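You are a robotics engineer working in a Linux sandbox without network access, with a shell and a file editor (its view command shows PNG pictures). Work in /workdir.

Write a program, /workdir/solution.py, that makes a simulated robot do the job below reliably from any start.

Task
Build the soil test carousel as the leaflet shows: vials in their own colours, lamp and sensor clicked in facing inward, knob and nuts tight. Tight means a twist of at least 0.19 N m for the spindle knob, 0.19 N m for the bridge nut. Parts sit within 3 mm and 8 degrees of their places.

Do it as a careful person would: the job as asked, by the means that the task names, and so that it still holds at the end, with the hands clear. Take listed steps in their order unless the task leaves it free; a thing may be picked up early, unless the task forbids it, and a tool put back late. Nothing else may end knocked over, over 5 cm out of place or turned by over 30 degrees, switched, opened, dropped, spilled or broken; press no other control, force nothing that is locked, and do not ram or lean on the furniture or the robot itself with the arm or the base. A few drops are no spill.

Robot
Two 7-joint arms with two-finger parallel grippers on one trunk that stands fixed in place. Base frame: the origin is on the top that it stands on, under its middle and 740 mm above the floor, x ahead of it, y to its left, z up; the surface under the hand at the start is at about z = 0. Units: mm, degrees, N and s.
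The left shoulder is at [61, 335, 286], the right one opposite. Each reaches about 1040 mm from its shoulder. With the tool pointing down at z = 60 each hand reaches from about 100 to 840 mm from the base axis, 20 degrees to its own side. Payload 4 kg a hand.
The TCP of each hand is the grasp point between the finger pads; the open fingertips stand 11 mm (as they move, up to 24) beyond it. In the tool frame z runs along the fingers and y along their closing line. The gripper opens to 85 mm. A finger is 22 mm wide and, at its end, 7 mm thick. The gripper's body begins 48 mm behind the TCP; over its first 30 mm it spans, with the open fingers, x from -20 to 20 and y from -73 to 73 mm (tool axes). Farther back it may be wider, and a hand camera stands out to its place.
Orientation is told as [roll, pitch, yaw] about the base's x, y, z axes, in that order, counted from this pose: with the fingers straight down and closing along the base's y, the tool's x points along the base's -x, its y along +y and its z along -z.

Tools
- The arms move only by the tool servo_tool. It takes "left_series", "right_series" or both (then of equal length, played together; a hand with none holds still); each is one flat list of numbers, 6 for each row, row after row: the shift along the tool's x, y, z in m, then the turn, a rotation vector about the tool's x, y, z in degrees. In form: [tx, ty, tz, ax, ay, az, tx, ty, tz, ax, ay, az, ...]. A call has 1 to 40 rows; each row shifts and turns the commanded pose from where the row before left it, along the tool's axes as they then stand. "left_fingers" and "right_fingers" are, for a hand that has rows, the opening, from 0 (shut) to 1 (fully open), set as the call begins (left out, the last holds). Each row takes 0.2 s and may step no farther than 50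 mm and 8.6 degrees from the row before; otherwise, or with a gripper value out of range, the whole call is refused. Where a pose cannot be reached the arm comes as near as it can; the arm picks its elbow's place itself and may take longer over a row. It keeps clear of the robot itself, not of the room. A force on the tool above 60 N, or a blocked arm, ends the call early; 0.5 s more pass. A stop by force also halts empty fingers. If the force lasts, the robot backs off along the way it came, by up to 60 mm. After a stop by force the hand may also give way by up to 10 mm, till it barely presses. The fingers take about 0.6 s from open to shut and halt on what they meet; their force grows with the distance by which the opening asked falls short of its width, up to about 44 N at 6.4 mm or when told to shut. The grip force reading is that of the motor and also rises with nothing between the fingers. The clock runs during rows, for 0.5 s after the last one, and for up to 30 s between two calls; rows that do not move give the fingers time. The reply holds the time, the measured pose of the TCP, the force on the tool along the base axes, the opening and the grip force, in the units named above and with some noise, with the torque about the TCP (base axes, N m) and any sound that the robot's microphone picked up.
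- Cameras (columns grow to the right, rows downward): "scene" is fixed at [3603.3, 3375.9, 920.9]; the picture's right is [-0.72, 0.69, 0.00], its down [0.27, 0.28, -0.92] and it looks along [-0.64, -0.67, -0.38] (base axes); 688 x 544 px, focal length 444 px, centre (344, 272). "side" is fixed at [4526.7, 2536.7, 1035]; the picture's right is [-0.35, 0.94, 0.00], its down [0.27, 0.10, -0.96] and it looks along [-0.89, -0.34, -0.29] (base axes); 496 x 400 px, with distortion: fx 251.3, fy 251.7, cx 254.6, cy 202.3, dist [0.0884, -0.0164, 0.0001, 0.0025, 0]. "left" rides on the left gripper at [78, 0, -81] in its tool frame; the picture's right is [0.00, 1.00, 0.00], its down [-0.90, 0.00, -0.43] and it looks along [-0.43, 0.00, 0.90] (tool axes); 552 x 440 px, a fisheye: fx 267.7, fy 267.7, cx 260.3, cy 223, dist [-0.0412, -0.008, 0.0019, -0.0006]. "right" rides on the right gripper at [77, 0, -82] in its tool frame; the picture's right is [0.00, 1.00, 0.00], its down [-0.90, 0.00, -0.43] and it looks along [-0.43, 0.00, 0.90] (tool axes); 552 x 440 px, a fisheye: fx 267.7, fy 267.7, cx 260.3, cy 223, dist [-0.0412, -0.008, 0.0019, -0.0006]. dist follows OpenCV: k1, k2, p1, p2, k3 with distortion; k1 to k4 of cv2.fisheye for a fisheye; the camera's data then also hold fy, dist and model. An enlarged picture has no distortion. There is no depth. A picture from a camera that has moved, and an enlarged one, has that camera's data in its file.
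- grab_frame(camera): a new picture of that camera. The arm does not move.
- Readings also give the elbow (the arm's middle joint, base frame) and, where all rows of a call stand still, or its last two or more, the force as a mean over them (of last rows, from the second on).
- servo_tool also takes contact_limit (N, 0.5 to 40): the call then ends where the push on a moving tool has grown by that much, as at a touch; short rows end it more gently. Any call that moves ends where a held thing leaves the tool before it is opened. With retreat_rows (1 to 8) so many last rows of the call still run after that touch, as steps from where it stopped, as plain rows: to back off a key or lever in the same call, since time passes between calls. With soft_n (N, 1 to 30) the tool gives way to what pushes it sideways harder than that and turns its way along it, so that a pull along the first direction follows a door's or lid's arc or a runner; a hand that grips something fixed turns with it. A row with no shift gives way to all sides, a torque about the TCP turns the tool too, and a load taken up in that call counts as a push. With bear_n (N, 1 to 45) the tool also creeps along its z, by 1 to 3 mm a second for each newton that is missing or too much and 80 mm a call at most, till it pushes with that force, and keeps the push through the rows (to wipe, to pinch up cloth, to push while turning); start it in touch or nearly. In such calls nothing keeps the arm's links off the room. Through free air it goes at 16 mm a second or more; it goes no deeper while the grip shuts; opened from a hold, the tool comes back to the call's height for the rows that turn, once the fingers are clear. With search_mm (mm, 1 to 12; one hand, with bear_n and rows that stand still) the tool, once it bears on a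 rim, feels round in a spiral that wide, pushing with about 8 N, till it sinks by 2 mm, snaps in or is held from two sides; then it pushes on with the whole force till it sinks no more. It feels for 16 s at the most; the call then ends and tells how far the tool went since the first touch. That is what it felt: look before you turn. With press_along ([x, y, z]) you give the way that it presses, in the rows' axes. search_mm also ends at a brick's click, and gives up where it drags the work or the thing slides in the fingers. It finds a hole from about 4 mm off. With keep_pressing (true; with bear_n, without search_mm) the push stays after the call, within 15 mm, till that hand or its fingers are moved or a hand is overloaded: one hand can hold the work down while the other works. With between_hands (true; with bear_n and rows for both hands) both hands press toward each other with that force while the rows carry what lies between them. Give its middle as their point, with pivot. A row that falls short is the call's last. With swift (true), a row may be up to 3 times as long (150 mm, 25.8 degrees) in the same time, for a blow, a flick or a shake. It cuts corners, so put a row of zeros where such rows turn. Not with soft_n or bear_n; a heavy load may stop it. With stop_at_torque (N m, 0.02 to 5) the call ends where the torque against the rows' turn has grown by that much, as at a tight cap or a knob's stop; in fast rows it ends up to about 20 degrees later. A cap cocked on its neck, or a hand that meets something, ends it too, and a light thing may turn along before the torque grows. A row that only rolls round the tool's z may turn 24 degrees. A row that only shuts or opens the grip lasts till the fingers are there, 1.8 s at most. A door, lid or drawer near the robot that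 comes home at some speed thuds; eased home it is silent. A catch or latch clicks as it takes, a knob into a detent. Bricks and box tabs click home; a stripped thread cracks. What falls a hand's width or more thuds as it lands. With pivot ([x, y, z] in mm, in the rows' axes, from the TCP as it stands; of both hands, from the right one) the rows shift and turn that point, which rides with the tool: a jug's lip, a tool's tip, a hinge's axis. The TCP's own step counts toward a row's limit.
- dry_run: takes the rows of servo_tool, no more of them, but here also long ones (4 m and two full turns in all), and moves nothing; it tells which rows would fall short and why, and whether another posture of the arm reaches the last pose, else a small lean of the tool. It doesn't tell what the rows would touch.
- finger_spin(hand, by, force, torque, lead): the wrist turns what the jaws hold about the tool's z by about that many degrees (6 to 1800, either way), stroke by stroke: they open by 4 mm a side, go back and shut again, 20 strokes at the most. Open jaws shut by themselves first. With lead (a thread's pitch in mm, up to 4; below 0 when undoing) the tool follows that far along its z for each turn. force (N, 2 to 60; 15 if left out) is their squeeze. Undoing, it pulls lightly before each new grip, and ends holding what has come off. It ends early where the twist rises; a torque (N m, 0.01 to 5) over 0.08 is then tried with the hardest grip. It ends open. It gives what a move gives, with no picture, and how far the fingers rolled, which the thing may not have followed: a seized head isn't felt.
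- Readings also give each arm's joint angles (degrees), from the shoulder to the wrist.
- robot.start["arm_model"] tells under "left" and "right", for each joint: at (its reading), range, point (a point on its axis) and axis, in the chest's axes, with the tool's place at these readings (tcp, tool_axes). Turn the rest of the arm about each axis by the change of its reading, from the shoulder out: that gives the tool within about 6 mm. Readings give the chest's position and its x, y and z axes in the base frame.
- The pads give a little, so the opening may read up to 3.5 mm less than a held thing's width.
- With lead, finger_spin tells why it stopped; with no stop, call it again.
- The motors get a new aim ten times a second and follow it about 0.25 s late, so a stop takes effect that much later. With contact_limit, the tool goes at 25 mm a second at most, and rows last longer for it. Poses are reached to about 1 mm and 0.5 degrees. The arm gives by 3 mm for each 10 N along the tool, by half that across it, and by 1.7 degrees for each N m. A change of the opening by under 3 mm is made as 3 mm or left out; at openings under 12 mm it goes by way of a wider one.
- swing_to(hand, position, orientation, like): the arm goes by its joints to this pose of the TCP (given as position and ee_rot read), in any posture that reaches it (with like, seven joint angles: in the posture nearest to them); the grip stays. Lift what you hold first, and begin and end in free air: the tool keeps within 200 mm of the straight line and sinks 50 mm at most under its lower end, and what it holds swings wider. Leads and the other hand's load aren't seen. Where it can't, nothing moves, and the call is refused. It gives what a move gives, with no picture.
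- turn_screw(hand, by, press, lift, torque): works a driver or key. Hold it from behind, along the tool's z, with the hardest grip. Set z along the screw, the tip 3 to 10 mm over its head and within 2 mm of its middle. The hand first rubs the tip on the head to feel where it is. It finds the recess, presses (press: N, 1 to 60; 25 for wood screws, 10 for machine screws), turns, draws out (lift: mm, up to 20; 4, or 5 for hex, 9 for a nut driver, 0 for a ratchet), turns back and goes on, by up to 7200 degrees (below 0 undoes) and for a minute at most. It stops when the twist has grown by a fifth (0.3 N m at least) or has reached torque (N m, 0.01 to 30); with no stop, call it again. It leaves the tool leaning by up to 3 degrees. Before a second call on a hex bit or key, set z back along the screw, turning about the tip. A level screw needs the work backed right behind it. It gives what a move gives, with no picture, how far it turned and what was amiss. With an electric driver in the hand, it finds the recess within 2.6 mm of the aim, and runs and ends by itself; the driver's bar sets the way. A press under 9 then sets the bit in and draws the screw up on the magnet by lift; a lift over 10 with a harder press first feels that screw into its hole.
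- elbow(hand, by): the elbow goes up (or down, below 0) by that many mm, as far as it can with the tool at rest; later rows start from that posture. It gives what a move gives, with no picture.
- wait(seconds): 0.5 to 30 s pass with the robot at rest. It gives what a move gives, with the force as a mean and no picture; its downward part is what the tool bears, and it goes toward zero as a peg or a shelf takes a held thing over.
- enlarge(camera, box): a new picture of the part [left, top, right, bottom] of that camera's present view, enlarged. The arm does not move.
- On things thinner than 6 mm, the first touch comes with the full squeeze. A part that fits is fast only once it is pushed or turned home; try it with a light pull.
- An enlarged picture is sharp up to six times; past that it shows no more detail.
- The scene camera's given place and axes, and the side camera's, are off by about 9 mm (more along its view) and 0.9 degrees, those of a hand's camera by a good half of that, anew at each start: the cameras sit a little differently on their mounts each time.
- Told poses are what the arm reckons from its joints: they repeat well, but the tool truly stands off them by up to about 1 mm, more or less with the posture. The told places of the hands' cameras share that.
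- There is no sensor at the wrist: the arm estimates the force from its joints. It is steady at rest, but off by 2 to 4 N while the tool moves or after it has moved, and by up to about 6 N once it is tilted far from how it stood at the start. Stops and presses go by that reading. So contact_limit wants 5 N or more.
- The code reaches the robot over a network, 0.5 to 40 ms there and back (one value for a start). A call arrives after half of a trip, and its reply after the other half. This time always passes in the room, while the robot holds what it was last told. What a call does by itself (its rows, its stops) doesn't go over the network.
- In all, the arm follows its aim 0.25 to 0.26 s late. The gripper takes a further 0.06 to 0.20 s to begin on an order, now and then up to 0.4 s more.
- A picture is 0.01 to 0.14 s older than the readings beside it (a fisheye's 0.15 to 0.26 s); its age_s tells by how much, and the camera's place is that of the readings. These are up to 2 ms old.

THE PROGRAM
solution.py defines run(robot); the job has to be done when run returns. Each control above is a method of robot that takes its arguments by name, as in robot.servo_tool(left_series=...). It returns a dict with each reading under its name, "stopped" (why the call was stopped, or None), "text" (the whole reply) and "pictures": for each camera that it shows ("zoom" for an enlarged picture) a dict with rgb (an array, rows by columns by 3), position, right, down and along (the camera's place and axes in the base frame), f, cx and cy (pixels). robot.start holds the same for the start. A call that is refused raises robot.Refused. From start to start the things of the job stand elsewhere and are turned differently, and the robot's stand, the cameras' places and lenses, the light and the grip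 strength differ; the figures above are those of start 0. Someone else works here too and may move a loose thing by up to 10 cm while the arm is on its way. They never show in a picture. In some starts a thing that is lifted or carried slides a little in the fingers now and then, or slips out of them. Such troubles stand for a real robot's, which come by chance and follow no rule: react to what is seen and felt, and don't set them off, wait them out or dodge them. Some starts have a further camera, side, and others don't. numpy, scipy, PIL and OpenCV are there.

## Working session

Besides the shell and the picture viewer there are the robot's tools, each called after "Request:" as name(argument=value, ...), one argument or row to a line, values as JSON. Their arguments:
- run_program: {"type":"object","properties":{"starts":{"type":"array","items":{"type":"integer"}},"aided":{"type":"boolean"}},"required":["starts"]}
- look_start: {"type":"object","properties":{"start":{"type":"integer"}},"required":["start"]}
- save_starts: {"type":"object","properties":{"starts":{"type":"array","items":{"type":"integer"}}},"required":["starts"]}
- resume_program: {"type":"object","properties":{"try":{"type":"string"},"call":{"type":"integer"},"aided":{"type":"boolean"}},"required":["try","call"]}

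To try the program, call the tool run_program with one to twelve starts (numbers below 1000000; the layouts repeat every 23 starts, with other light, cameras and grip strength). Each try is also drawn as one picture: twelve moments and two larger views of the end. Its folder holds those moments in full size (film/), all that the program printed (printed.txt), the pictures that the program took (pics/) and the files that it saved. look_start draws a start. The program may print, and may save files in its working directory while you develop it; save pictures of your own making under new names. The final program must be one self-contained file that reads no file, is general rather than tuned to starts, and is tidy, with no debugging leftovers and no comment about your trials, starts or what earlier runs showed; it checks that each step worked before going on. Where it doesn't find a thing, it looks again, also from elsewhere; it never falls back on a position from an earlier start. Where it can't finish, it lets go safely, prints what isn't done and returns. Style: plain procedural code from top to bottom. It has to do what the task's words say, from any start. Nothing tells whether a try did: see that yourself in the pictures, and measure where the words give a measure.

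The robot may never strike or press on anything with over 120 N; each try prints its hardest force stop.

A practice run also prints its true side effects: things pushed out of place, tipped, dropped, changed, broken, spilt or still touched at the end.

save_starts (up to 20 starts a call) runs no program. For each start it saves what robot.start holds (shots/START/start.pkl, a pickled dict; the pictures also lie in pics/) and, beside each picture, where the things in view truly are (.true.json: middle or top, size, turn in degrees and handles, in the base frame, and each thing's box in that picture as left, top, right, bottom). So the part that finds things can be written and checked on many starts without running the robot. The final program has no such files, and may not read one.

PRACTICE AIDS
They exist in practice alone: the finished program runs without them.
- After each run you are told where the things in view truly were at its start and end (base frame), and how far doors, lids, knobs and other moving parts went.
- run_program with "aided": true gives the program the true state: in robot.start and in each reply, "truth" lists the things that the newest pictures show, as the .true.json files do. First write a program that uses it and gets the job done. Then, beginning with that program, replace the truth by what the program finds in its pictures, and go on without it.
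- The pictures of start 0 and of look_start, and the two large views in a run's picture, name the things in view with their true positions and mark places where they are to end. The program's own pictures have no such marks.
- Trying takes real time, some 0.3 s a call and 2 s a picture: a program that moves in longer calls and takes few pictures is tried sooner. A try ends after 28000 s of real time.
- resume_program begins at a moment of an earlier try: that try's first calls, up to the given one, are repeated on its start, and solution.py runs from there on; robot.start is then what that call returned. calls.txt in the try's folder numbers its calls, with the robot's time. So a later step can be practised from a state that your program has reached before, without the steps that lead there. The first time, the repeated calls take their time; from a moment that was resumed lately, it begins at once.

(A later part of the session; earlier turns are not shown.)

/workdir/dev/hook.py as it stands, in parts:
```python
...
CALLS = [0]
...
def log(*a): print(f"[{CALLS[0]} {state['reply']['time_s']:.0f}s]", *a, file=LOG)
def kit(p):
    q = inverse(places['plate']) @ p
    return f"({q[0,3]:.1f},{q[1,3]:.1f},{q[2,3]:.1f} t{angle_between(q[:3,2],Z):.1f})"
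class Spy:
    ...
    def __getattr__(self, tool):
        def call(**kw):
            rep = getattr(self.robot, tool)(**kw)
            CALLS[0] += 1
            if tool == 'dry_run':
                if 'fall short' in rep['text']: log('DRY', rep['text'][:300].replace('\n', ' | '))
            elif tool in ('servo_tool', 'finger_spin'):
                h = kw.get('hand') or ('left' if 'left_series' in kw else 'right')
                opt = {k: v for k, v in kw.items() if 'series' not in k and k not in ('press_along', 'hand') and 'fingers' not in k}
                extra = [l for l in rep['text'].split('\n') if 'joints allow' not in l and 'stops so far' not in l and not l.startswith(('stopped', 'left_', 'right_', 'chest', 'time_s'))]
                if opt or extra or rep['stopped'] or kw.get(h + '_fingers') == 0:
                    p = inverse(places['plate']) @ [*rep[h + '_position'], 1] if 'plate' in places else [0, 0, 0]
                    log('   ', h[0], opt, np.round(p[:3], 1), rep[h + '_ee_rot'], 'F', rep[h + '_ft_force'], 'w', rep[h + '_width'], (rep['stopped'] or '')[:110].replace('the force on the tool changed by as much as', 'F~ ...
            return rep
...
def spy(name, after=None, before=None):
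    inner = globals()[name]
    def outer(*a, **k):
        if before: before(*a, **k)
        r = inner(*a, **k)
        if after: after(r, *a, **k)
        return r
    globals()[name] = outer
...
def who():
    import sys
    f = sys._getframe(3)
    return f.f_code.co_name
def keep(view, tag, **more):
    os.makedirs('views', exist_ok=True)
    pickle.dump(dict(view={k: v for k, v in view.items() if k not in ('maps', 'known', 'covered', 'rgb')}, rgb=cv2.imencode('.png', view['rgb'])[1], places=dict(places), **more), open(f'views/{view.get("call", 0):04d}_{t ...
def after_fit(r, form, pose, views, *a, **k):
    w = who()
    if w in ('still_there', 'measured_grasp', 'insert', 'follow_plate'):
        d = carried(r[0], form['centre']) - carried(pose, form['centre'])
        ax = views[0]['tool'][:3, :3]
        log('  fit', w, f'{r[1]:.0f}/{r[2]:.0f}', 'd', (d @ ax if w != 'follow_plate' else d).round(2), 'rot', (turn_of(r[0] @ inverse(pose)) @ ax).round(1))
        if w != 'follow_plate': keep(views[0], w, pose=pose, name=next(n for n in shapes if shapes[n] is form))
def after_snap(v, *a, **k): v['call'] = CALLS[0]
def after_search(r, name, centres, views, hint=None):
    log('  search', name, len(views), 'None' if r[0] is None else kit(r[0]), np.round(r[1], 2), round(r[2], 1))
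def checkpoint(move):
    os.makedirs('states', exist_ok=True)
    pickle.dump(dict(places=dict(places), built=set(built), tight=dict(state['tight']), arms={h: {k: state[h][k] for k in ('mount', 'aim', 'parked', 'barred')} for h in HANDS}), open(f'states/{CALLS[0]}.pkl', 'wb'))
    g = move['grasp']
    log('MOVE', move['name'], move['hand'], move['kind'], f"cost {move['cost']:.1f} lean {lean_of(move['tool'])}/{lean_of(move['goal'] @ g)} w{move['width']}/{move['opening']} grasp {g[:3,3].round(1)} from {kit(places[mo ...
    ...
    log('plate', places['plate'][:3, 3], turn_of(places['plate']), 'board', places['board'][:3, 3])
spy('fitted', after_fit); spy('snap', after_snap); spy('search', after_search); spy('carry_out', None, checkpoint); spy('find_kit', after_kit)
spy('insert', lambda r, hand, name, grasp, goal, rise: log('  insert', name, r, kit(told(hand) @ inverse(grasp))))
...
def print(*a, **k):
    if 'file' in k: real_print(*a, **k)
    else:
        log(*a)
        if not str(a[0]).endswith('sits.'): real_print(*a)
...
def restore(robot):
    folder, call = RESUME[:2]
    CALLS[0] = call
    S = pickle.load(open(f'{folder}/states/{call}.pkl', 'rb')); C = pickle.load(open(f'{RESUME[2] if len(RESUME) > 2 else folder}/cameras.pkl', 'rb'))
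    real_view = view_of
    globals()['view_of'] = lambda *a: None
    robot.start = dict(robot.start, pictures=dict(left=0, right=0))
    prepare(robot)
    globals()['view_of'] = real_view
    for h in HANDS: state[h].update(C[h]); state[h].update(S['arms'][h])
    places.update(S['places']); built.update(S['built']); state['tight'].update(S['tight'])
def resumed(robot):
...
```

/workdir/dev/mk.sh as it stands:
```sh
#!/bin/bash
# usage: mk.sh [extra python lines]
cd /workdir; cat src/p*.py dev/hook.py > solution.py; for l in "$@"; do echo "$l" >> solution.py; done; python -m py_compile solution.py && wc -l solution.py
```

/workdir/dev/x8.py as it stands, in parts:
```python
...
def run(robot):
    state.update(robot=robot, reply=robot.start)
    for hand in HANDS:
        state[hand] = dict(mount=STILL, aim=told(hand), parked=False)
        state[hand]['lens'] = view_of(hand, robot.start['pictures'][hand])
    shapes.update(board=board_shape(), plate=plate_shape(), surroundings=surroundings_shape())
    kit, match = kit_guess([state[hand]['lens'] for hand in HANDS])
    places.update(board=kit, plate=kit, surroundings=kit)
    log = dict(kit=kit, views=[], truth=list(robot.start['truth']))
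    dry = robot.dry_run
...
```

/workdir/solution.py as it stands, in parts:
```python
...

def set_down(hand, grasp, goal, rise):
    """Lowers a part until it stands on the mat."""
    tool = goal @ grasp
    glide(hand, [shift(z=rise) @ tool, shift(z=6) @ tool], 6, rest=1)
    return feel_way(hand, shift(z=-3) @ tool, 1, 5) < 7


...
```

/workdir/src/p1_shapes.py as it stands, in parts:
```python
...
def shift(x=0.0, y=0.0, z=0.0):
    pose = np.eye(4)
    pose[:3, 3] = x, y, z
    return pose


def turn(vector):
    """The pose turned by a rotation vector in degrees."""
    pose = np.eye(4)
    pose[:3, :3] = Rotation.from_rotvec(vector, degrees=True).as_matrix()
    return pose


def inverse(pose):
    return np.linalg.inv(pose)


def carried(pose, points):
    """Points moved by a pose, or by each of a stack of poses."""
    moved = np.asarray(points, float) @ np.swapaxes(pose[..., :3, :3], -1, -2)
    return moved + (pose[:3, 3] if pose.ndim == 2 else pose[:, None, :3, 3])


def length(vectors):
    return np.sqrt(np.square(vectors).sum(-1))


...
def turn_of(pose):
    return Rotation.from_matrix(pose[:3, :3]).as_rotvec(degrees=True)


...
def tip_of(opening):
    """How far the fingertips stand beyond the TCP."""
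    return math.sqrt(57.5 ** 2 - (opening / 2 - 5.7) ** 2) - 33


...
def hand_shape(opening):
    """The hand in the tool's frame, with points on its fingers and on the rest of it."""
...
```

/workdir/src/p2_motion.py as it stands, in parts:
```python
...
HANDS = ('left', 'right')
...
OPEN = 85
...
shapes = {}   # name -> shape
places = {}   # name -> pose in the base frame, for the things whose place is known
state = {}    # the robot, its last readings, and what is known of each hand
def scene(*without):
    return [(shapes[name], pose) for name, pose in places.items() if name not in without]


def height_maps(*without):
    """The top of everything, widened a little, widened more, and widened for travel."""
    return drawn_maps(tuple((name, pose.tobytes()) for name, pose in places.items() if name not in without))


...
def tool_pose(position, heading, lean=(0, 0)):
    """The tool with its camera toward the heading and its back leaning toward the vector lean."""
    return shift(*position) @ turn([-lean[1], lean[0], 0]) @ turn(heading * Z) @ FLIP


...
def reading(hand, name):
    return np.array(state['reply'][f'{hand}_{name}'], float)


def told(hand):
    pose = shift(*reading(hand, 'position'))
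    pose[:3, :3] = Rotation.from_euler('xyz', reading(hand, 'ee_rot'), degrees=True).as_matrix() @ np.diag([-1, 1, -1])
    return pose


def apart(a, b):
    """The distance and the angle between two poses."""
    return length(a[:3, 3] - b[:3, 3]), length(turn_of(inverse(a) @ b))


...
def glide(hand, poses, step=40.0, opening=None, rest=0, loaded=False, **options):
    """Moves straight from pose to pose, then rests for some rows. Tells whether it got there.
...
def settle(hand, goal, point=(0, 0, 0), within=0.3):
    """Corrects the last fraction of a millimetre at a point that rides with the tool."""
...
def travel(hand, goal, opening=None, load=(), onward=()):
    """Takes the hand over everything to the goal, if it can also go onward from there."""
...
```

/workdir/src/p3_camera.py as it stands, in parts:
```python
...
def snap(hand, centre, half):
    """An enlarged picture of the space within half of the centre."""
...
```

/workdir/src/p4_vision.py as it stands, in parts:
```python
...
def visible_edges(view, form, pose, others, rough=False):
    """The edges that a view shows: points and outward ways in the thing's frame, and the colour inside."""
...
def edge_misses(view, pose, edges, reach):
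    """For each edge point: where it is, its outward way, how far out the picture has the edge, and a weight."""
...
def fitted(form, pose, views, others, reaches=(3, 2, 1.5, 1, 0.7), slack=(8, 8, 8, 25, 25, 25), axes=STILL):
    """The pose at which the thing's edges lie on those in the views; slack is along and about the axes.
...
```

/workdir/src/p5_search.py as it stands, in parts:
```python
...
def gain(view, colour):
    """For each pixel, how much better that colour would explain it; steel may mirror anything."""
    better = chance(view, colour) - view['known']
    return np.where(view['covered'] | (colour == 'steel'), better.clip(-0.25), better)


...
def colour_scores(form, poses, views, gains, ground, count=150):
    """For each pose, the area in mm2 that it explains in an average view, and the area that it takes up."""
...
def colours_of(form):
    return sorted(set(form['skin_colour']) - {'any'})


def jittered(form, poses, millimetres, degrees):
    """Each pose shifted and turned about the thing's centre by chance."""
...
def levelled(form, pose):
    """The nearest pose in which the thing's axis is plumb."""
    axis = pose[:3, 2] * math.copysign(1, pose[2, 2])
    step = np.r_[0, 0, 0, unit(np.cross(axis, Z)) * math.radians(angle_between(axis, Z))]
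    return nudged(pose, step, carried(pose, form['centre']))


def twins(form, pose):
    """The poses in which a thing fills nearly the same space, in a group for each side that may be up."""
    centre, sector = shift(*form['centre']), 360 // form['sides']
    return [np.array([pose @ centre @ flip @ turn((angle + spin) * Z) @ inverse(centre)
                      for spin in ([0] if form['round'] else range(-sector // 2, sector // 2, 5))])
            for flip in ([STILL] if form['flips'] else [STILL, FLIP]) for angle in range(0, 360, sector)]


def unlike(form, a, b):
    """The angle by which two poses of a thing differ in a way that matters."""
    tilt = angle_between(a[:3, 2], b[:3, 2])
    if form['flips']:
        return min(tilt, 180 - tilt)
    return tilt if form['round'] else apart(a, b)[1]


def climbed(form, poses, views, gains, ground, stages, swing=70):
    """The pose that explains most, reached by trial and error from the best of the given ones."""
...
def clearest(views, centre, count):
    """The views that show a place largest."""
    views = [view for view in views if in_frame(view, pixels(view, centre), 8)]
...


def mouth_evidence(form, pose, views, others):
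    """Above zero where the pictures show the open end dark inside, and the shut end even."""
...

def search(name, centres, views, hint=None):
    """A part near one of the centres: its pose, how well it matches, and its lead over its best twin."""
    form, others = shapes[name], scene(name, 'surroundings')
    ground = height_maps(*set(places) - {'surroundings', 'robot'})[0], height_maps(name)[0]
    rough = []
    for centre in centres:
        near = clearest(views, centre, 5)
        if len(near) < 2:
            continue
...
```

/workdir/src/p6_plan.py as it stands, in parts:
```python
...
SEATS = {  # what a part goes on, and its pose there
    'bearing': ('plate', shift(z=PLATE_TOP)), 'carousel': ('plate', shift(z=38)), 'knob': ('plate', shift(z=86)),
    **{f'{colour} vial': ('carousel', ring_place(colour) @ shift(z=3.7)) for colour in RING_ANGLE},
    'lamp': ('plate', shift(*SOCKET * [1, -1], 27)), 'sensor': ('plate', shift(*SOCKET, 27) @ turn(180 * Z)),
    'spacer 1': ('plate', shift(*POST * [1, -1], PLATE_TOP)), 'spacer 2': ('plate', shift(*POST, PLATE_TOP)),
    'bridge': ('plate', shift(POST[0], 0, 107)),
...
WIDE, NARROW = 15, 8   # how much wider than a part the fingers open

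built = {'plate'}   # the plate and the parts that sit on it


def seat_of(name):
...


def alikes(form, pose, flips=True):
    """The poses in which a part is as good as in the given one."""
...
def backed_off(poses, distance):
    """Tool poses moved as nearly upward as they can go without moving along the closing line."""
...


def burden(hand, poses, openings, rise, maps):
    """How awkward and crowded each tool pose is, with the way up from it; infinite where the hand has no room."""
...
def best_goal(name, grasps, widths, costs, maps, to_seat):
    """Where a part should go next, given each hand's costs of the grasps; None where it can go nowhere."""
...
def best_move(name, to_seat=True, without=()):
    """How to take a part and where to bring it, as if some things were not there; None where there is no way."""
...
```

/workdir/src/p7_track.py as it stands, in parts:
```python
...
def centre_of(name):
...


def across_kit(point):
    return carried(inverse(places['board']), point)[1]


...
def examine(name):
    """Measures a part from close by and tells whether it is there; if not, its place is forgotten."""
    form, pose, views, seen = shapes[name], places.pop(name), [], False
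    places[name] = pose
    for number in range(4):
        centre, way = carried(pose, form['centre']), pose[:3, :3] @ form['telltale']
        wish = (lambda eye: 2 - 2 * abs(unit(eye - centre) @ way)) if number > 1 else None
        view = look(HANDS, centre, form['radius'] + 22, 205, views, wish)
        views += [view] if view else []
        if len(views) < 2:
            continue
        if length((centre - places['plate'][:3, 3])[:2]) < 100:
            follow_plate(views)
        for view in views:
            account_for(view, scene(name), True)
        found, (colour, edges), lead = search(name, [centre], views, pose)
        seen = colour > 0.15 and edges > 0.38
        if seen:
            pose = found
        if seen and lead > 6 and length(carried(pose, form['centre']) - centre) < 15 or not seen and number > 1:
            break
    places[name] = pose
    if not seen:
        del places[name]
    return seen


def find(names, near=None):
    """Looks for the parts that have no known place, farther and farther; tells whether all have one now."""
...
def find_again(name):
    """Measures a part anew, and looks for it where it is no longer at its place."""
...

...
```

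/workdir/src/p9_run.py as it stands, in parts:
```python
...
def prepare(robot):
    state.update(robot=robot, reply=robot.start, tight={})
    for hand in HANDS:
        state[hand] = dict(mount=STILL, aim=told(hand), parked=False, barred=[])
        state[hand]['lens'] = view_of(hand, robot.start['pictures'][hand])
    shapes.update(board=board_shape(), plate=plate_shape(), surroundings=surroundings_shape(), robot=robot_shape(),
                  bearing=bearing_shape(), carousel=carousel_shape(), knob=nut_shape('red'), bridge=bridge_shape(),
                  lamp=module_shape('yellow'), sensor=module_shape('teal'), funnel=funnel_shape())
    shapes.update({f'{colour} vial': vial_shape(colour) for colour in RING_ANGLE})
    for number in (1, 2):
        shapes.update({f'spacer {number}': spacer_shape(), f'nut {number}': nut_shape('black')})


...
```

View /workdir/pics/m.png

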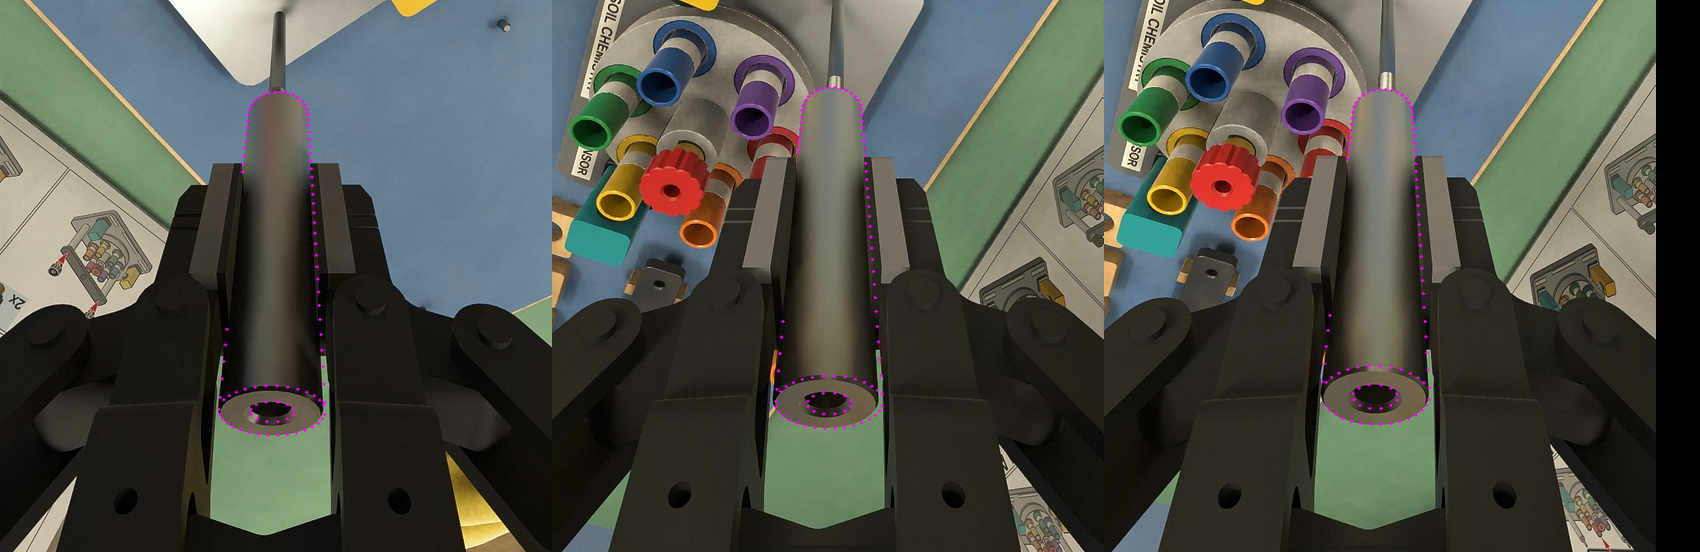

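```bash
cd /workdir && cat > src/p8_hands.py <<'E'


# ---------------------------------------------------------------- taking

def holding(hand, width):
    return -4 < reading(hand, 'width') - width < 3


def bar(hand, pose):
    """Notes that the arm could not take up a pose."""
    state[hand]['barred'].append(pose)


def feel_way(hand, goal, step, limit):
    """Moves toward the goal until the tool meets something; gives the distance that is left."""
    left = np.inf
    for _ in range(8):
        glide(hand, [goal], step, contact_limit=limit)
        before, left = left, apart(goal, told(hand))[0]
        if not state['reply']['stopped'] or left > before - 0.7:
            break
    return left


def let_go(hand, width):
    """Opens the fingers a little and draws the hand up."""
    glide(hand, [], opening=min(OPEN, max(width + NARROW, reading(hand, 'width'))), rest=4)
    glide(hand, [backed_off(state[hand]['aim'], 25)], 8)


def drift_of(hand, name):
    """How far from its known place the hand over a part sees it; None where it does not see it."""
    form = shapes[name]
    view = snap(hand, centre_of(name), form['radius'] + 12)
    seen, borne, count = fitted(form, places[name], [view], scene(name, 'surroundings'), slack=(2, 2, 0.1, 0.5, 0.5, 1))
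    drift = carried(seen, form['centre']) - centre_of(name)
    return drift * [1, 1, 0] if borne > 0.35 * count and length(drift) < 3.5 else None


def reach_for(move):
    """Brings the open fingers round a part; tells whether they are."""
    hand, name, tool = move['hand'], move['name'], move['tool']
    top = carried(places[name], shapes[name]['corners'])[:, 2].max()
    tips = carried(backed_off(tool, 25), hand_shape(move['opening'])['fingers'])[:, 2].min()
    over = shift(z=max(0, top + 20 - tips)) @ backed_off(tool, 25)
    if not travel(hand, over, move['opening'], onward=[tool]):
        bar(hand, tool)
        return False
    drift = drift_of(hand, name)
    if drift is None:
        before, drift = places[name], np.zeros(3)
        if not find_again(name) or moved(name, before) or not travel(hand, over, move['opening']):
            return False
    tool = shift(*drift) @ tool
    if feel_way(hand, backed_off(tool, 25), 10, 10) > 3 or feel_way(hand, tool, 4, 8) > 3:
        glide(hand, [backed_off(state[hand]['aim'], 25)], 8)
        bar(hand, tool)
        find_again(name)
        return False
    settle(hand, tool, [0, 0, tip_of(move['width'])])
    return True


def close_on(move):
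    """Shuts the fingers on a part; where they do not hold it as meant, lets go and looks."""
    hand = move['hand']
    glide(hand, [], opening=0, rest=5)
    if holding(hand, move['width']):
        return True
    let_go(hand, move['opening'] - NARROW)
    find_again(move['name'])
    return False


def measured_grasp(hand, name, grasp):
    """How the hand really holds a part, which may have slid or swung between the pads."""
    form, tool = shapes[name], told(hand)
    pose = tool @ inverse(grasp)
    view = snap(hand, carried(pose, form['centre']), form['radius'] + 15)
    pads = tool @ shift(z=tip_of(view['opening']) - 10)

    def merit(fit):
        slide, swing = apart(pads, fit[0] @ inverse(pose) @ pads)
        return fit[1] - 0.3 * fit[2] - 0.5 * slide - 0.15 * swing

    starts = []
    for angle in range(-32, 33, 4):
        swung = pads @ turn(angle * Y) @ inverse(pads) @ pose
        edges = visible_edges(view, form, swung, [])
        for x, z in itertools.product(np.arange(-4.5, 5, 1.5), range(-4, 13, 4)) if len(edges[0]) else ():
            start = shift(*tool[:3, :3] @ [x, 0, z]) @ swung
            _, _, misses, strengths, _ = edge_misses(view, start, edges, 1.5)
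            starts.append((start, np.sqrt(strengths) @ np.exp(-misses ** 2), len(misses)))
    firm = fitted(form, pose, [view], [], (2, 1.5, 1, 0.7), (0.5, 0.2, 0.15, 0.3, 0.5, 0.3), tool)
    slid = max([firm] + [fitted(form, start[0], [view], [], (1.5, 1, 0.7, 0.7), (2, 0.2, 2, 0.3, 3, 0.3), tool)
                         for start in sorted(starts, key=merit)[-8:]], key=merit)
    return inverse(slid[0] if merit(slid) > merit(firm) + 2 + 0.03 * firm[2] else firm[0]) @ tool


# ---------------------------------------------------------------- putting

TIGHT = 0.3      # N m
FIRM_PUSH = 50   # N
PROBES = 1.7 * np.array([(0, 0), (1, 0), (-1, 0), (0, 1), (0, -1), (2, 0), (-2, 0),
                         (1, 1), (-1, 1), (-1, -1), (1, -1), (3, 0), (-3, 0)])


def seen_goal(hand, name, grasp, goal, rise):
    """The part's seat as the hand over it sees it."""
    form, base = shapes[name], SEATS[name][0]
    view = snap(hand, goal[:3, 3] + (rise - 15) * Z / 2, form['radius'] + 45)
    others = [*scene(base, 'surroundings'), (form, told(hand) @ inverse(grasp))]
    seen, borne, count = fitted(shapes[base], places[base], [view], others, slack=(1.5, 1.5, 0.1, 0.02, 0.02, 0.3))
    return seen @ inverse(places[base]) @ goal if borne > 0.3 * count else goal


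def insert(hand, name, grasp, goal, rise):
    """Lowers a part into its seat, feeling round where it meets the rim; tells whether it went in."""
    form, foot = shapes[name], inverse(grasp)[:3, 3]
    tool = seen_goal(hand, name, grasp, goal, rise) @ grasp
    height, rim = rise - 10, rise - 15
    for probe in PROBES:
        aside = shift(*(tool[:3, :2] @ probe * [1, 1, 0]))
        glide(hand, [shift(z=height) @ aside @ tool], 6, rest=1)
        settle(hand, shift(z=height) @ aside @ tool, foot)
        feel_way(hand, shift(z=form['proud'] - 4 - height) @ state[hand]['aim'], 2, 7)
        height = carried(told(hand), foot)[2] - goal[2, 3]
        if height < form['proud'] + 1.6 or height < rim - 7 and not form['proud'] and name != 'carousel':
            return True
        height += 3.5
        if feel_way(hand, shift(z=3.5) @ state[hand]['aim'], 2, 7) > 2.5:
            return True
    return feel_way(hand, shift(z=rise - height) @ state[hand]['aim'], 4, 7) > 3


def set_down(hand, grasp, goal, rise):
    """Lowers a part until it stands on the mat; tells whether it does."""
    tool = goal @ grasp
    glide(hand, [shift(z=rise) @ tool, shift(z=8) @ tool], 6, rest=1)
    if feel_way(hand, shift(z=-4) @ tool, 1, 5) < 10:
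        return True
    bar(hand, tool)
    glide(hand, [shift(z=rise) @ tool], 6)
    return False


def tighten(hand, name):
    """Screws down what is between the fingers, until it twice in a row takes the whole twist."""
    firm = 0
    for _ in range(8):
        state['reply'] = state['robot'].finger_spin(hand=hand, by=1800, force=15, torque=TIGHT, lead=1.0)
        state[hand]['aim'] = told(hand)
        firm = firm + 1 if 'torque asked' in (state['reply']['stopped'] or '') else 0
        if firm == 2:
            fastened.add(name)
            return


def deliver(move):
    """Carries the part in the hand to its seat, or else to a rest, and lets it go there.

    Tells whether it stayed in the hand until then.
    """
    hand, name, grasp, width = move['hand'], move['name'], move['grasp'], move['width']
    form, to_seat = shapes[name], True
    for _ in range(8):
        goal, rise = move['goal'], move['rise']
        load = carried(inverse(grasp), np.vstack([form['corners'], form['skin'][::5, 0]]))
        arrived = travel(hand, shift(z=rise) @ goal @ grasp, load=[load], onward=[goal @ grasp])
        glide(hand, [], rest=2)
        if not holding(hand, width):
            return False
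        planned, grasp = grasp, measured_grasp(hand, name, grasp)
        slide, swing = apart(planned, grasp)
        if not arrived:
            bar(hand, goal @ planned)
        elif slide < 3 and swing < 3:
            if (insert if move['kind'] == 'seat' else set_down)(hand, name, grasp, goal, rise):
                break
            to_seat = to_seat and move['kind'] != 'seat'
        move = best_goal(name, grasp[None], np.array([width]), {hand: np.zeros(1)}, height_maps(), to_seat) or move
    else:
        feel_way(hand, shift(z=-200) @ state[hand]['aim'], 3, 7)
    places[name] = told(hand) @ inverse(grasp)
    if form['screw'] and started(name):
        tighten(hand, name)
        places[name] = seat_of(name)
    let_go(hand, width)
    return True


def carry_out(move):
    """Takes a part, brings it to its goal and looks how it sits there."""
    hand, name = move['hand'], move['name']
    if not reach_for(move) or not close_on(move):
        return
    del places[name]
    fastened.discard(name)
    glide(hand, [backed_off(state[hand]['aim'], 25)], 6)
    if holding(hand, move['width']) and deliver(move):
        find_again(name)
    else:
        find([name], told(hand)[:3, 3] * [1, 1, 0] + 20 * Z)


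def press_home(name):
    """Pushes a part that has started in its seat all the way in, with the fingertips on its top."""
    form, rise = shapes[name], misfit(name)[2] + 12
    end = carried(seat_of(name), form['corners'].max(0) * Z) + tip_of(form['press']) * Z
    poses = np.array([tool_pose(end, heading) for heading in range(0, 360, 15)])
    costs = np.array([burden(hand, poses, np.full(len(poses), form['press'] + NARROW), rise, height_maps(name))
                      + 0.3 * state[hand]['parked'] for hand in HANDS])
    side, number = divmod(costs.argmin(), len(poses))
    hand, over = HANDS[side], shift(z=rise) @ poses[number]
    if np.isinf(costs.min()) or not travel(hand, over, form['press'], onward=[poses[number]]):
        bar(hand, poses[number])
        return
    settle(hand, over)
    idle = reading(hand, 'ft_force')
    feel_way(hand, shift(z=-20) @ state[hand]['aim'], 2, 7)
    for _ in range(30):
        force = reading(hand, 'ft_force') - idle
        if force[2] > FIRM_PUSH or 'snap' in state['reply']['text']:
            fastened.add(name)
            break
        if told(hand)[2, 3] < end[2] - 3:
            break
        aside = 0.08 * force[:2] + 0.5 * (end - told(hand)[:3, 3])[:2]
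        down = min(8, 1 + 0.25 * (FIRM_PUSH - force[2]))
        glide(hand, [shift(*aside, -down) @ state[hand]['aim']], 3, rest=2, loaded=True)
    glide(hand, [shift(z=-rise) @ over, over], 8)
    places[name] = seat_of(name)
    find_again(name)


def retighten(name):
    """Screws down a part that stands loose on its thread."""
    move = best_move(name)
    if move and move['kind'] == 'seat' and reach_for(move):
        tighten(move['hand'], name)
        let_go(move['hand'], move['width'])
        places[name] = seat_of(name)
        find_again(name)


# ---------------------------------------------------------------- the steps

def misfit(name):
    """A part's pose, as like its seat as may be, and how far it is from that: aside, above and in angle."""
    form, seat = shapes[name], seat_of(name)
    pose = min(alikes(form, places[name]), key=lambda pose: apart(pose, seat)[1])
    offset = carried(pose, form['centre']) - carried(seat, form['centre'])
    return pose, length(offset[:2]), offset[2], unlike(form, pose, seat)


def started(name):
    """Whether a part that has to be screwed down or pressed home stands in its seat, ready for that."""
    _, aside, above, angle = misfit(name)
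    return aside < 4 and -3 < above < shapes[name]['proud'] + 3 and angle < 10 and shapes[name]['proud'] > 0


def sits(name):
    _, aside, above, angle = misfit(name)
    return aside < 2.8 and abs(above) < 2.2 and angle < 6 and (name in fastened or not shapes[name]['proud'])


def next_move(names):
    """The easiest move for one of the parts, or else one that takes a neighbour out of the way."""
    moves = []
    for name in names:
        moves += filter(None, [best_move(name)])
        if moves and moves[-1]['cost'] < 1:
            break
    if moves:
        return min(moves, key=lambda move: move['cost'])
    loose = [name for name in places if name in SEATS and name not in built and name != names[0]]
    loose = sorted((length(centre_of(name) - centre_of(names[0])) - shapes[name]['radius'], name) for name in loose)
    near = [name for distance, name in loose if distance < 110]
    near.sort(key=lambda name: best_move(names[0], without=[name]) is None)
    return next(filter(None, (best_move(name, to_seat=False) for name in near)), None)


def do_step(names):
    """Seats the parts of one step of the leaflet; tells whether all of them sit."""
    for _ in range(10 + 4 * len(names)):
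        if not find(names):
            return False
        for name in names:
            if name not in built and sits(name):
                places[name] = misfit(name)[0]
                built.add(name)
                print(f'The {name} sits.')
        left = [name for name in names if name not in built]
        if not left:
            return True
        loose = next(filter(started, left), None)
        if loose:
            (retighten if shapes[loose]['screw'] else press_home)(loose)
        elif move := next_move(left):
            carry_out(move)
        else:
            find_again(left[0])
    return False
E
python - <<'E'
p='/workdir/src/p8_hands.py'; s=open(p).read()
s=s.replace("def set_down(hand, grasp, goal, rise):","def set_down(hand, name, grasp, goal, rise):")
open(p,'w').write(s)
p='/workdir/src/p6_plan.py'; s=open(p).read()
s=s.replace("built = {'plate'}   # the plate and the parts that sit on it\n","built = {'plate'}   # the plate and the parts that sit on it\nfastened = set()    # the parts that have taken the whole twist or push\n")
open(p,'w').write(s)
p='/workdir/src/p9_run.py'; s=open(p).read()
s=s.replace("reply=robot.start, tight={})","reply=robot.start)")
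open(p,'w').write(s)
p='/workdir/src/p7_track.py'; s=open(p).read()
s=s.replace('''def across_kit(point):''','''def moved(name, before):
    """Whether a part is no longer where it was."""
    form = shapes[name]
    return length(centre_of(name) - carried(before, form['centre'])) > 2 or unlike(form, places[name], before) > 5


def across_kit(point):''')
s=s.replace("""        seen = colour > 0.15 and edges > 0.38
""","""        expected = found is not None and length(carried(found, form['centre']) - centre) < 5
        seen = colour > 0.15 and edges > 0.38 or expected and edges > 0.42
""")
open(p,'w').write(s)
p='/workdir/src/p5_search.py'; s=open(p).read()
print(s[s.index("def search("):])
E
```

```text
def search(name, centres, views, hint=None):
    """A part near one of the centres: its pose, how well it matches, and its lead over its best twin."""
    form, others = shapes[name], scene(name, 'surroundings')
    ground = height_maps(*set(places) - {'surroundings', 'robot'})[0], height_maps(name)[0]
    rough = []
    for centre in centres:
        near = clearest(views, centre, 5)
        if len(near) < 2:
            continue
        evidence = near, [np.array([gain(view, colour) for colour in colours_of(form)]) for view in near], ground
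        seeds = np.array([shift(*centre) @ turn(heading * Z) @ turn(tilt * X) @ turn(spin * Z) @ shift(*-form['centre'])
                          for heading in range(0, 360, 15) for tilt, spin in
                          [(0, 0), (0, 7), (180, 0), (45, 0), (90, 0), (90, 90), (90, 180), (90, 270)]])
        seeds = jittered(form, np.repeat(seeds, 2, 0), 2 + form['radius'] / 12, 4)
        stages = [(24, 4), (24, 3), (16, 2.5), (12, 2), (8, 1.5), (4, 1), (2, 0.7)]
        rough.append((*climbed(form, seeds, *evidence, stages), evidence))
        if hint is not None and centre is centres[0]:
            rough.append((*climbed(form, hint[None], *evidence, [(1, 1)], 0), evidence))
    results = []
    reaches = [reach for reach in (12, 8, 6, 4.5) if reach < form['radius'] / 6] + [3, 2, 1.5, 1, 0.7]
    bar = 0.6 * max([25] + [score for _, score, _ in rough])
    for pose, _, evidence in [entry for entry in rough if entry[1] > bar]:
        starts = [(twin, 70) for twin in twins(form, pose)]
        starts += [(twin, 0) for twin in twins(form, levelled(form, pose))]
        for start, swing in starts:
            twin, score = climbed(form, start, *evidence, [(1, 2.5), (1, 1.5), (1, 0.7)], swing)
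            if score > bar:
                slack = (8, 8, 8, 25, 25, 25) if swing else (8, 8, 8, 0.01, 0.01, 25)
                twin, borne, count = fitted(form, twin, evidence[0], others, reaches, slack)
                score, area = np.ravel(colour_scores(form, twin[None], *evidence, 1000))
                merit = score / 25 + borne - (0.4 if swing else 0.37) * count
                merit += 60 * mouth_evidence(form, twin, evidence[0], others) if form['mouth'] else 0
                results.append((merit, twin, score / area, borne / max(count, 1)))
    if not results:
        return None, (0, 0), 0.0
    merit, pose, *match = max(results, key=lambda result: result[0])
    return pose, match, merit - max([result[0] for result in results if unlike(form, result[1], pose) > 40] + [-99])
```

```bash
cd /workdir && python - <<'E'
p='/workdir/src/p5_search.py'; s=open(p).read()
a=s.index("def search(")
s=s[:a]+'''def search(name, centres, views, hint=None):
    """A part near one of the centres: its pose, how well it matches, and its lead over its best twin.

    The hint is a pose near the first centre that is tried in any case.
    """
    form, others = shapes[name], scene(name, 'surroundings')
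    ground = height_maps(*set(places) - {'surroundings', 'robot'})[0], height_maps(name)[0]
    rough, trials, results = [], [], []
    for centre in centres:
        near = clearest(views, centre, 5)
        if len(near) < 2:
            continue
        evidence = near, [np.array([gain(view, colour) for colour in colours_of(form)]) for view in near], ground
        seeds = np.array([shift(*centre) @ turn(heading * Z) @ turn(tilt * X) @ turn(spin * Z) @ shift(*-form['centre'])
                          for heading in range(0, 360, 15) for tilt, spin in
                          [(0, 0), (0, 7), (180, 0), (45, 0), (90, 0), (90, 90), (90, 180), (90, 270)]])
        seeds = jittered(form, np.repeat(seeds, 2, 0), 2 + form['radius'] / 12, 4)
        stages = [(24, 4), (24, 3), (16, 2.5), (12, 2), (8, 1.5), (4, 1), (2, 0.7)]
        rough.append((*climbed(form, seeds, *evidence, stages), evidence))
        if hint is not None and centre is centres[0]:
            rough.append((*climbed(form, hint[None], *evidence, [(1, 1)], 0), evidence))
            trials += [(hint, 70, evidence), (levelled(form, hint), 0, evidence)]
    least = 0.6 * max([25] + [score for _, score, _ in rough])
    for pose, _, evidence in [entry for entry in rough if entry[1] > least]:
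        starts = [(twin, 70) for twin in twins(form, pose)]
        starts += [(twin, 0) for twin in twins(form, levelled(form, pose))]
        for start, swing in starts:
            twin, score = climbed(form, start, *evidence, [(1, 2.5), (1, 1.5), (1, 0.7)], swing)
            trials += [(twin, swing, evidence)] * (score > least)
    reaches = [reach for reach in (12, 8, 6, 4.5) if reach < form['radius'] / 6] + [3, 2, 1.5, 1, 0.7]
    for pose, swing, evidence in trials:
        slack = (8, 8, 8, 25, 25, 25) if swing else (8, 8, 8, 0.01, 0.01, 25)
        pose, borne, count = fitted(form, pose, evidence[0], others, reaches, slack)
        score, area = np.ravel(colour_scores(form, pose[None], *evidence, 1000))
        merit = score / 25 + borne - (0.4 if swing else 0.37) * count
        merit += 60 * mouth_evidence(form, pose, evidence[0], others) if form['mouth'] else 0
        results.append((merit, pose, score / max(area, 1), borne / max(count, 1)))
    if not results:
        return None, (0, 0), 0.0
    merit, pose, *match = max(results, key=lambda result: result[0])
    return pose, match, merit - max([result[0] for result in results if unlike(form, result[1], pose) > 40] + [-99])
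'''
s=s.replace("trials += [(twin, swing, evidence)] * (score > least)","if score > least:\n                trials.append((twin, swing, evidence))")
open(p,'w').write(s)

p='/workdir/src/p7_track.py'; s=open(p).read()
s=s.replace("""        expected = found is not None and length(carried(found, form['centre']) - centre) < 5
        seen = colour > 0.15 and edges > 0.38 or expected and edges > 0.42
""","""        on_seat = found is not None and length((carried(found, form['centre']) - seat_of(name)[:3, 3])[:2]) < 5
        seen = colour > 0.15 and edges > 0.38 or on_seat and edges > 0.42
""")
open(p,'w').write(s)

p='/workdir/src/p8_hands.py'; s=open(p).read()
s=s.replace("""        if height < form['proud'] + 1.6 or height < rim - 7 and not form['proud'] and name != 'carousel':
            return True
""","""        if height < form['proud'] + 1.6:
            return True
        if height < max(rim / 2, rim - 14):
            feel_way(hand, shift(z=-1 - height) @ state[hand]['aim'], 2, 12)
            return True
""")
s=s.replace("""        if not holding(hand, width):
            return False
        planned, grasp = grasp, measured_grasp(hand, name, grasp)
        slide, swing = apart(planned, grasp)
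        if not arrived:
            bar(hand, goal @ planned)
        elif slide < 3 and swing < 3:
""","""        if reading(hand, 'width') < 4:
            return False
        planned, grasp = grasp, measured_grasp(hand, name, grasp)
        slide, swing = apart(planned, grasp)
        if not arrived:
            bar(hand, goal @ planned)
        elif move['kind'] == 'seat' and not holding(hand, width):
            to_seat = False
        elif slide < 3 and swing < 3:
""")
s=s.replace("""    if holding(hand, move['width']) and deliver(move):""","""    if reading(hand, 'width') > 4 and deliver(move):""")
open(p,'w').write(s)

p='/workdir/dev/hook.py'; s=open(p).read()
s=s.replace("tight=dict(state['tight'])","fastened=set(fastened)").replace("state['tight'].update(S['tight'])","fastened.update(S.get('fastened', built))")
old=s[s.index("def after_fit"):s.index("def after_snap")]
new='''def after_fit(r, form, pose, views, *a, **k):
    w = who()
    if w in ('drift_of', 'seen_goal', 'follow_plate'):
        d = carried(r[0], form['centre']) - carried(pose, form['centre'])
        ax = views[0]['tool'][:3, :3]
        log('  fit', w, f'{r[1]:.0f}/{r[2]:.0f}', 'd', (d @ ax if w != 'follow_plate' else d).round(2), 'rot', (turn_of(r[0] @ inverse(pose)) @ ax).round(1))
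        if w != 'follow_plate': keep(views[0], w, pose=pose, name=next(n for n in shapes if shapes[n] is form))
LAST = [None]
def after_grasp(r, hand, name, grasp):
    v = LAST[0]; pads = shift(z=tip_of(v['opening']) - 10); q = inverse(pads) @ inverse(r) @ grasp @ pads
    _, b, c = fitted(shapes[name], v['tool'] @ inverse(r), [v], [], (0.7,), (0.01,) * 6)
    log(f'  grasp {name} {b:.0f}/{c:.0f} x{q[0,3]:.1f} y{q[1,3]:.1f} z{q[2,3]:.1f} a{turn_of(q)[1]:.1f}')
    keep(v, 'measured_grasp', pose=v['tool'] @ inverse(grasp), name=name)
'''
s=s.replace(old,new)
s=s.replace("def after_snap(v, *a, **k): v['call'] = CALLS[0]","def after_snap(v, *a, **k): v['call'] = CALLS[0]; LAST[0] = v")
s=s.replace("""np.round(r[1], 2), round(r[2], 1))
""","""np.round(r[1], 2), round(r[2], 1))
    if hint is not None:
        for v in views: keep(v, 'examine', pose=hint, name=name, found=r[0])
""")
s=s.replace("spy('fitted', after_fit);","spy('measured_grasp', after_grasp); spy('press_home', None, lambda name: log('PRESS', name)); spy('retighten', None, lambda name: log('RETIGHTEN', name)); spy('seen_goal', lambda r, *a: log('  goal', kit(r))); spy('fitted', after_fit);")
s=s.replace("if opt or extra or rep['stopped']","if opt or extra or who2() == 'press_home' or rep['stopped']")
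s=s.replace("def keep(view","def who2():\n    import sys\n    return sys._getframe(3).f_code.co_name\ndef keep(view")
s=s.replace("replace('the force on the tool changed by as much as', 'F~')","replace('the force on the tool changed by as much as was asked; the commanded pose now l', 'F~')")
open(p,'w').write(s)
E
dev/mk.sh; df -h /workdir | tail -1; du -sh runs
```

```text
1839 solution.py
/dev/vda        252G  2.8G   79G   4% /
1.2G	runs
```

Request:
run_program(
  starts=[6,1,0,3],
)

```text
start 6: the program ran to its end; ended at 2431 s after 1227 calls; force stops 0; side effects: none; picture: runs/017_start6/film.png
truly, at the start (base frame, mm): spindle bearing middle [654.0, -157.0, 17.0], turned 4.0 degrees; vial carousel middle [413.0, -206.0, 35.0], turned -21.0 degrees; red vial middle [409.0, 260.0, 37.0], turned 157.0 degrees; orange vial middle [470.0, 394.0, 26.0], turned -177.0 degrees; yellow vial middle [520.0, 198.0, 37.0], turned 92.0 degrees; green vial middle [580.0, 318.0, 37.0], turned -115.0 degrees; blue vial middle [417.0, 133.0, 37.0], turned 94.0 degrees; purple vial middle [526.0, 163.0, 37.0], turned -149.0 degrees; long spacer middle [400.0, -315.0, 52.0], turned 90.0 degrees; long spacer middle [400.0, 315.0, 52.0], turned 90.0 degrees; funnel bridge middle [475.0, 228.0, 29.0], turned 90.0 degrees; feed funnel middle [367.0, 158.0, 37.0], turned -178.0 degrees; spindle knob middle [625.0, 6.0, 23.0], turned -46.0 degrees; test lamp middle [649.0, -351.0, 26.0], turned -64.0 degrees; colour sensor middle [616.0, 396.0, 16.0], turned 136.0 degrees; bridge nut middle [601.0, -255.0, 23.0], turned -33.0 degrees
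truly, at the end (base frame, mm): spindle bearing middle [488.0, 0.0, 32.0], turned -67.0 degrees; vial carousel middle [489.0, 0.0, 62.0], turned 89.0 degrees; red vial middle [450.0, 1.0, 68.0], turned -108.0 degrees; orange vial middle [470.0, 34.0, 68.0], turned -147.0 degrees; yellow vial middle [509.0, 34.0, 68.0], turned 73.0 degrees; green vial middle [528.0, -1.0, 68.0], turned -58.0 degrees; blue vial middle [507.0, -34.0, 68.0], turned -104.0 degrees; purple vial middle [468.0, -34.0, 68.0], turned 143.0 degrees; long spacer middle [450.0, -73.0, 66.0], turned 132.0 degrees; long spacer middle [450.0, 74.0, 66.0], turned 163.0 degrees; funnel bridge middle [450.0, 0.0, 111.0], turned 90.0 degrees; feed funnel middle [450.0, 1.0, 125.0], turned -180.0 degrees; spindle knob middle [488.0, 0.0, 98.0], turned 179.0 degrees; test lamp middle [514.0, -75.0, 53.0], turned 90.0 degrees; colour sensor middle [514.0, 76.0, 53.0], turned 90.0 degrees; bridge nut middle [449.0, -74.0, 127.0], turned -12.0 degrees
The carousel is built.
calls 1227 time 2431.4 cpu 152

start 1: the program ran to its end; ended at 1867 s after 844 calls; force stops 0; side effects: none; picture: runs/017_start1/film.png
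truly, at the start (base frame, mm): spindle bearing middle [774.0, -296.0, 12.0], turned -174.0 degrees; vial carousel middle [538.0, -397.0, 35.0], turned -15.0 degrees; red vial middle [612.0, 198.0, 26.0], turned 146.0 degrees; orange vial middle [465.0, 64.0, 37.0], turned -36.0 degrees; yellow vial middle [457.0, -45.0, 37.0], turned 9.0 degrees; green vial middle [643.0, 102.0, 37.0], turned -103.0 degrees; blue vial middle [622.0, -17.0, 37.0], turned -21.0 degrees; purple vial middle [501.0, 29.0, 37.0], turned 152.0 degrees; long spacer middle [500.0, -515.0, 52.0], turned 90.0 degrees; long spacer middle [500.0, 115.0, 52.0], turned 90.0 degrees; funnel bridge middle [575.0, 28.0, 29.0], turned 90.0 degrees; feed funnel middle [483.0, 174.0, 26.0], turned 162.0 degrees; spindle knob middle [517.0, -559.0, 23.0], turned -135.0 degrees; test lamp middle [657.0, -422.0, 26.0], turned -110.0 degrees; colour sensor middle [663.0, 145.0, 24.0], turned -50.0 degrees; bridge nut middle [696.0, -544.0, 23.0], turned -117.0 degrees
truly, at the end (base frame, mm): spindle bearing middle [588.0, -200.0, 32.0], turned 82.0 degrees; vial carousel middle [589.0, -200.0, 62.0], turned 89.0 degrees; red vial middle [550.0, -199.0, 68.0], turned 136.0 degrees; orange vial middle [570.0, -167.0, 68.0], turned -143.0 degrees; yellow vial middle [609.0, -167.0, 68.0], turned -98.0 degrees; green vial middle [628.0, -201.0, 68.0], turned -104.0 degrees; blue vial middle [608.0, -234.0, 68.0], turned 162.0 degrees; purple vial middle [569.0, -233.0, 68.0], turned 128.0 degrees; long spacer middle [548.0, -274.0, 66.0], turned 106.0 degrees; long spacer middle [550.0, -126.0, 66.0], turned -135.0 degrees; funnel bridge middle [549.0, -200.0, 111.0], turned -90.0 degrees; feed funnel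 middle [549.0, -201.0, 125.0], turned 99.0 degrees; spindle knob middle [588.0, -200.0, 98.0], turned 46.0 degrees; test lamp middle [614.0, -276.0, 53.0], turned 90.0 degrees; colour sensor middle [615.0, -125.0, 53.0], turned 90.0 degrees; bridge nut middle [549.0, -274.0, 127.0], turned -91.0 degrees
The carousel is built.
calls 844 time 1867.3 cpu 136

start 0: the program ran to its end; ended at 2248 s after 1549 calls; force stops 0; side effects: none; picture: runs/017_start0/film.png
truly, at the start (base frame, mm): spindle bearing middle [693.0, 332.0, 17.0], turned 111.0 degrees; vial carousel middle [699.0, 175.0, 35.0], turned -14.0 degrees; red vial middle [185.0, 64.0, 37.0], turned -105.0 degrees; orange vial middle [121.0, 156.0, 26.0], turned 77.0 degrees; yellow vial middle [212.0, 271.0, 37.0], turned -15.0 degrees; green vial middle [250.0, 74.0, 37.0], turned -65.0 degrees; blue vial middle [270.0, 215.0, 37.0], turned 154.0 degrees; purple vial middle [220.0, 343.0, 37.0], turned -99.0 degrees; long spacer middle [815.0, 100.0, 52.0], turned 180.0 degrees; long spacer middle [185.0, 100.0, 52.0], turned 180.0 degrees; funnel bridge middle [272.0, 175.0, 29.0], turned -180.0 degrees; feed funnel middle [346.0, 81.0, 37.0], turned -148.0 degrees; spindle knob middle [541.0, 352.0, 23.0], turned -57.0 degrees; test lamp middle [791.0, 346.0, 26.0], turned -163.0 degrees; colour sensor middle [112.0, 264.0, 15.0], turned 140.0 degrees; bridge nut middle [837.0, 236.0, 23.0], turned -163.0 degrees
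truly, at the end (base frame, mm): spindle bearing middle [501.0, 187.0, 32.0], turned 115.0 degrees; vial carousel middle [501.0, 188.0, 62.0], turned 179.0 degrees; red vial middle [500.0, 149.0, 68.0], turned -104.0 degrees; orange vial middle [467.0, 170.0, 68.0], turned -1.0 degrees; yellow vial middle [468.0, 208.0, 68.0], turned -3.0 degrees; green vial middle [501.0, 227.0, 68.0], turned 60.0 degrees; blue vial middle [535.0, 207.0, 68.0], turned -109.0 degrees; purple vial middle [534.0, 168.0, 68.0], turned -175.0 degrees; long spacer middle [574.0, 149.0, 66.0], turned 128.0 degrees; long spacer middle [427.0, 149.0, 66.0], turned -29.0 degrees; funnel bridge middle [500.0, 148.0, 111.0], turned -180.0 degrees; feed funnel middle [501.0, 148.0, 125.0], turned 138.0 degrees; spindle knob middle [500.0, 187.0, 98.0], turned 17.0 degrees; test lamp middle [576.0, 213.0, 53.0], turned -180.0 degrees; colour sensor middle [425.0, 214.0, 53.0], turned -180.0 degrees; bridge nut middle [574.0, 148.0, 127.0], turned 145.0 degrees
The carousel is built.
calls 1549 time 2248.1 cpu 162

start 3: the program ran to its end; ended at 2042 s after 1263 calls; force stops 0; side effects: none; picture: runs/017_start3/film.png
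truly, at the start (base frame, mm): spindle bearing middle [569.0, 170.0, 12.0], turned -34.0 degrees; vial carousel middle [573.0, -184.0, 35.0], turned 160.0 degrees; red vial middle [297.0, 267.0, 37.0], turned -118.0 degrees; orange vial middle [330.0, 35.0, 37.0], turned -159.0 degrees; yellow vial middle [188.0, 191.0, 37.0], turned 148.0 degrees; green vial middle [399.0, 310.0, 37.0], turned 56.0 degrees; blue vial middle [141.0, 215.0, 26.0], turned -122.0 degrees; purple vial middle [291.0, 321.0, 26.0], turned -89.0 degrees; long spacer middle [647.0, -294.0, 52.0], turned 135.0 degrees; long spacer middle [202.0, 152.0, 52.0], turned 135.0 degrees; funnel bridge middle [316.0, 143.0, 29.0], turned 135.0 degrees; feed funnel middle [455.0, 246.0, 37.0], turned 70.0 degrees; spindle knob middle [700.0, -277.0, 23.0], turned 38.0 degrees; test lamp middle [845.0, -220.0, 15.0], turned 177.0 degrees; colour sensor middle [389.0, 127.0, 26.0], turned -122.0 degrees; bridge nut middle [795.0, -265.0, 12.0], turned -68.0 degrees
truly, at the end (base frame, mm): spindle bearing middle [487.0, -9.0, 32.0], turned -157.0 degrees; vial carousel middle [487.0, -8.0, 62.0], turned 134.0 degrees; red vial middle [460.0, -36.0, 68.0], turned 77.0 degrees; orange vial middle [450.0, 2.0, 68.0], turned -46.0 degrees; yellow vial middle [477.0, 29.0, 68.0], turned 98.0 degrees; green vial middle [516.0, 19.0, 68.0], turned 123.0 degrees; blue vial middle [525.0, -20.0, 68.0], turned -128.0 degrees; purple vial middle [497.0, -46.0, 68.0], turned 179.0 degrees; long spacer middle [512.0, -89.0, 67.0], turned -153.0 degrees; long spacer middle [202.0, 152.0, 52.0], turned 135.0 degrees; funnel bridge middle [316.0, 143.0, 29.0], turned 135.0 degrees; feed funnel middle [456.0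, 246.0, 37.0], turned 70.0 degrees; spindle knob middle [487.0, -9.0, 98.0], turned 152.0 degrees; test lamp middle [559.0, -44.0, 53.0], turned 135.0 degrees; colour sensor middle [452.0, 63.0, 53.0], turned 134.0 degrees; bridge nut middle [795.0, -265.0, 12.0], turned -68.0 degrees
Not done: spacer 1, spacer 2, bridge, nut 1, nut 2, funnel.
calls 1263 time 2041.6 cpu 149
```

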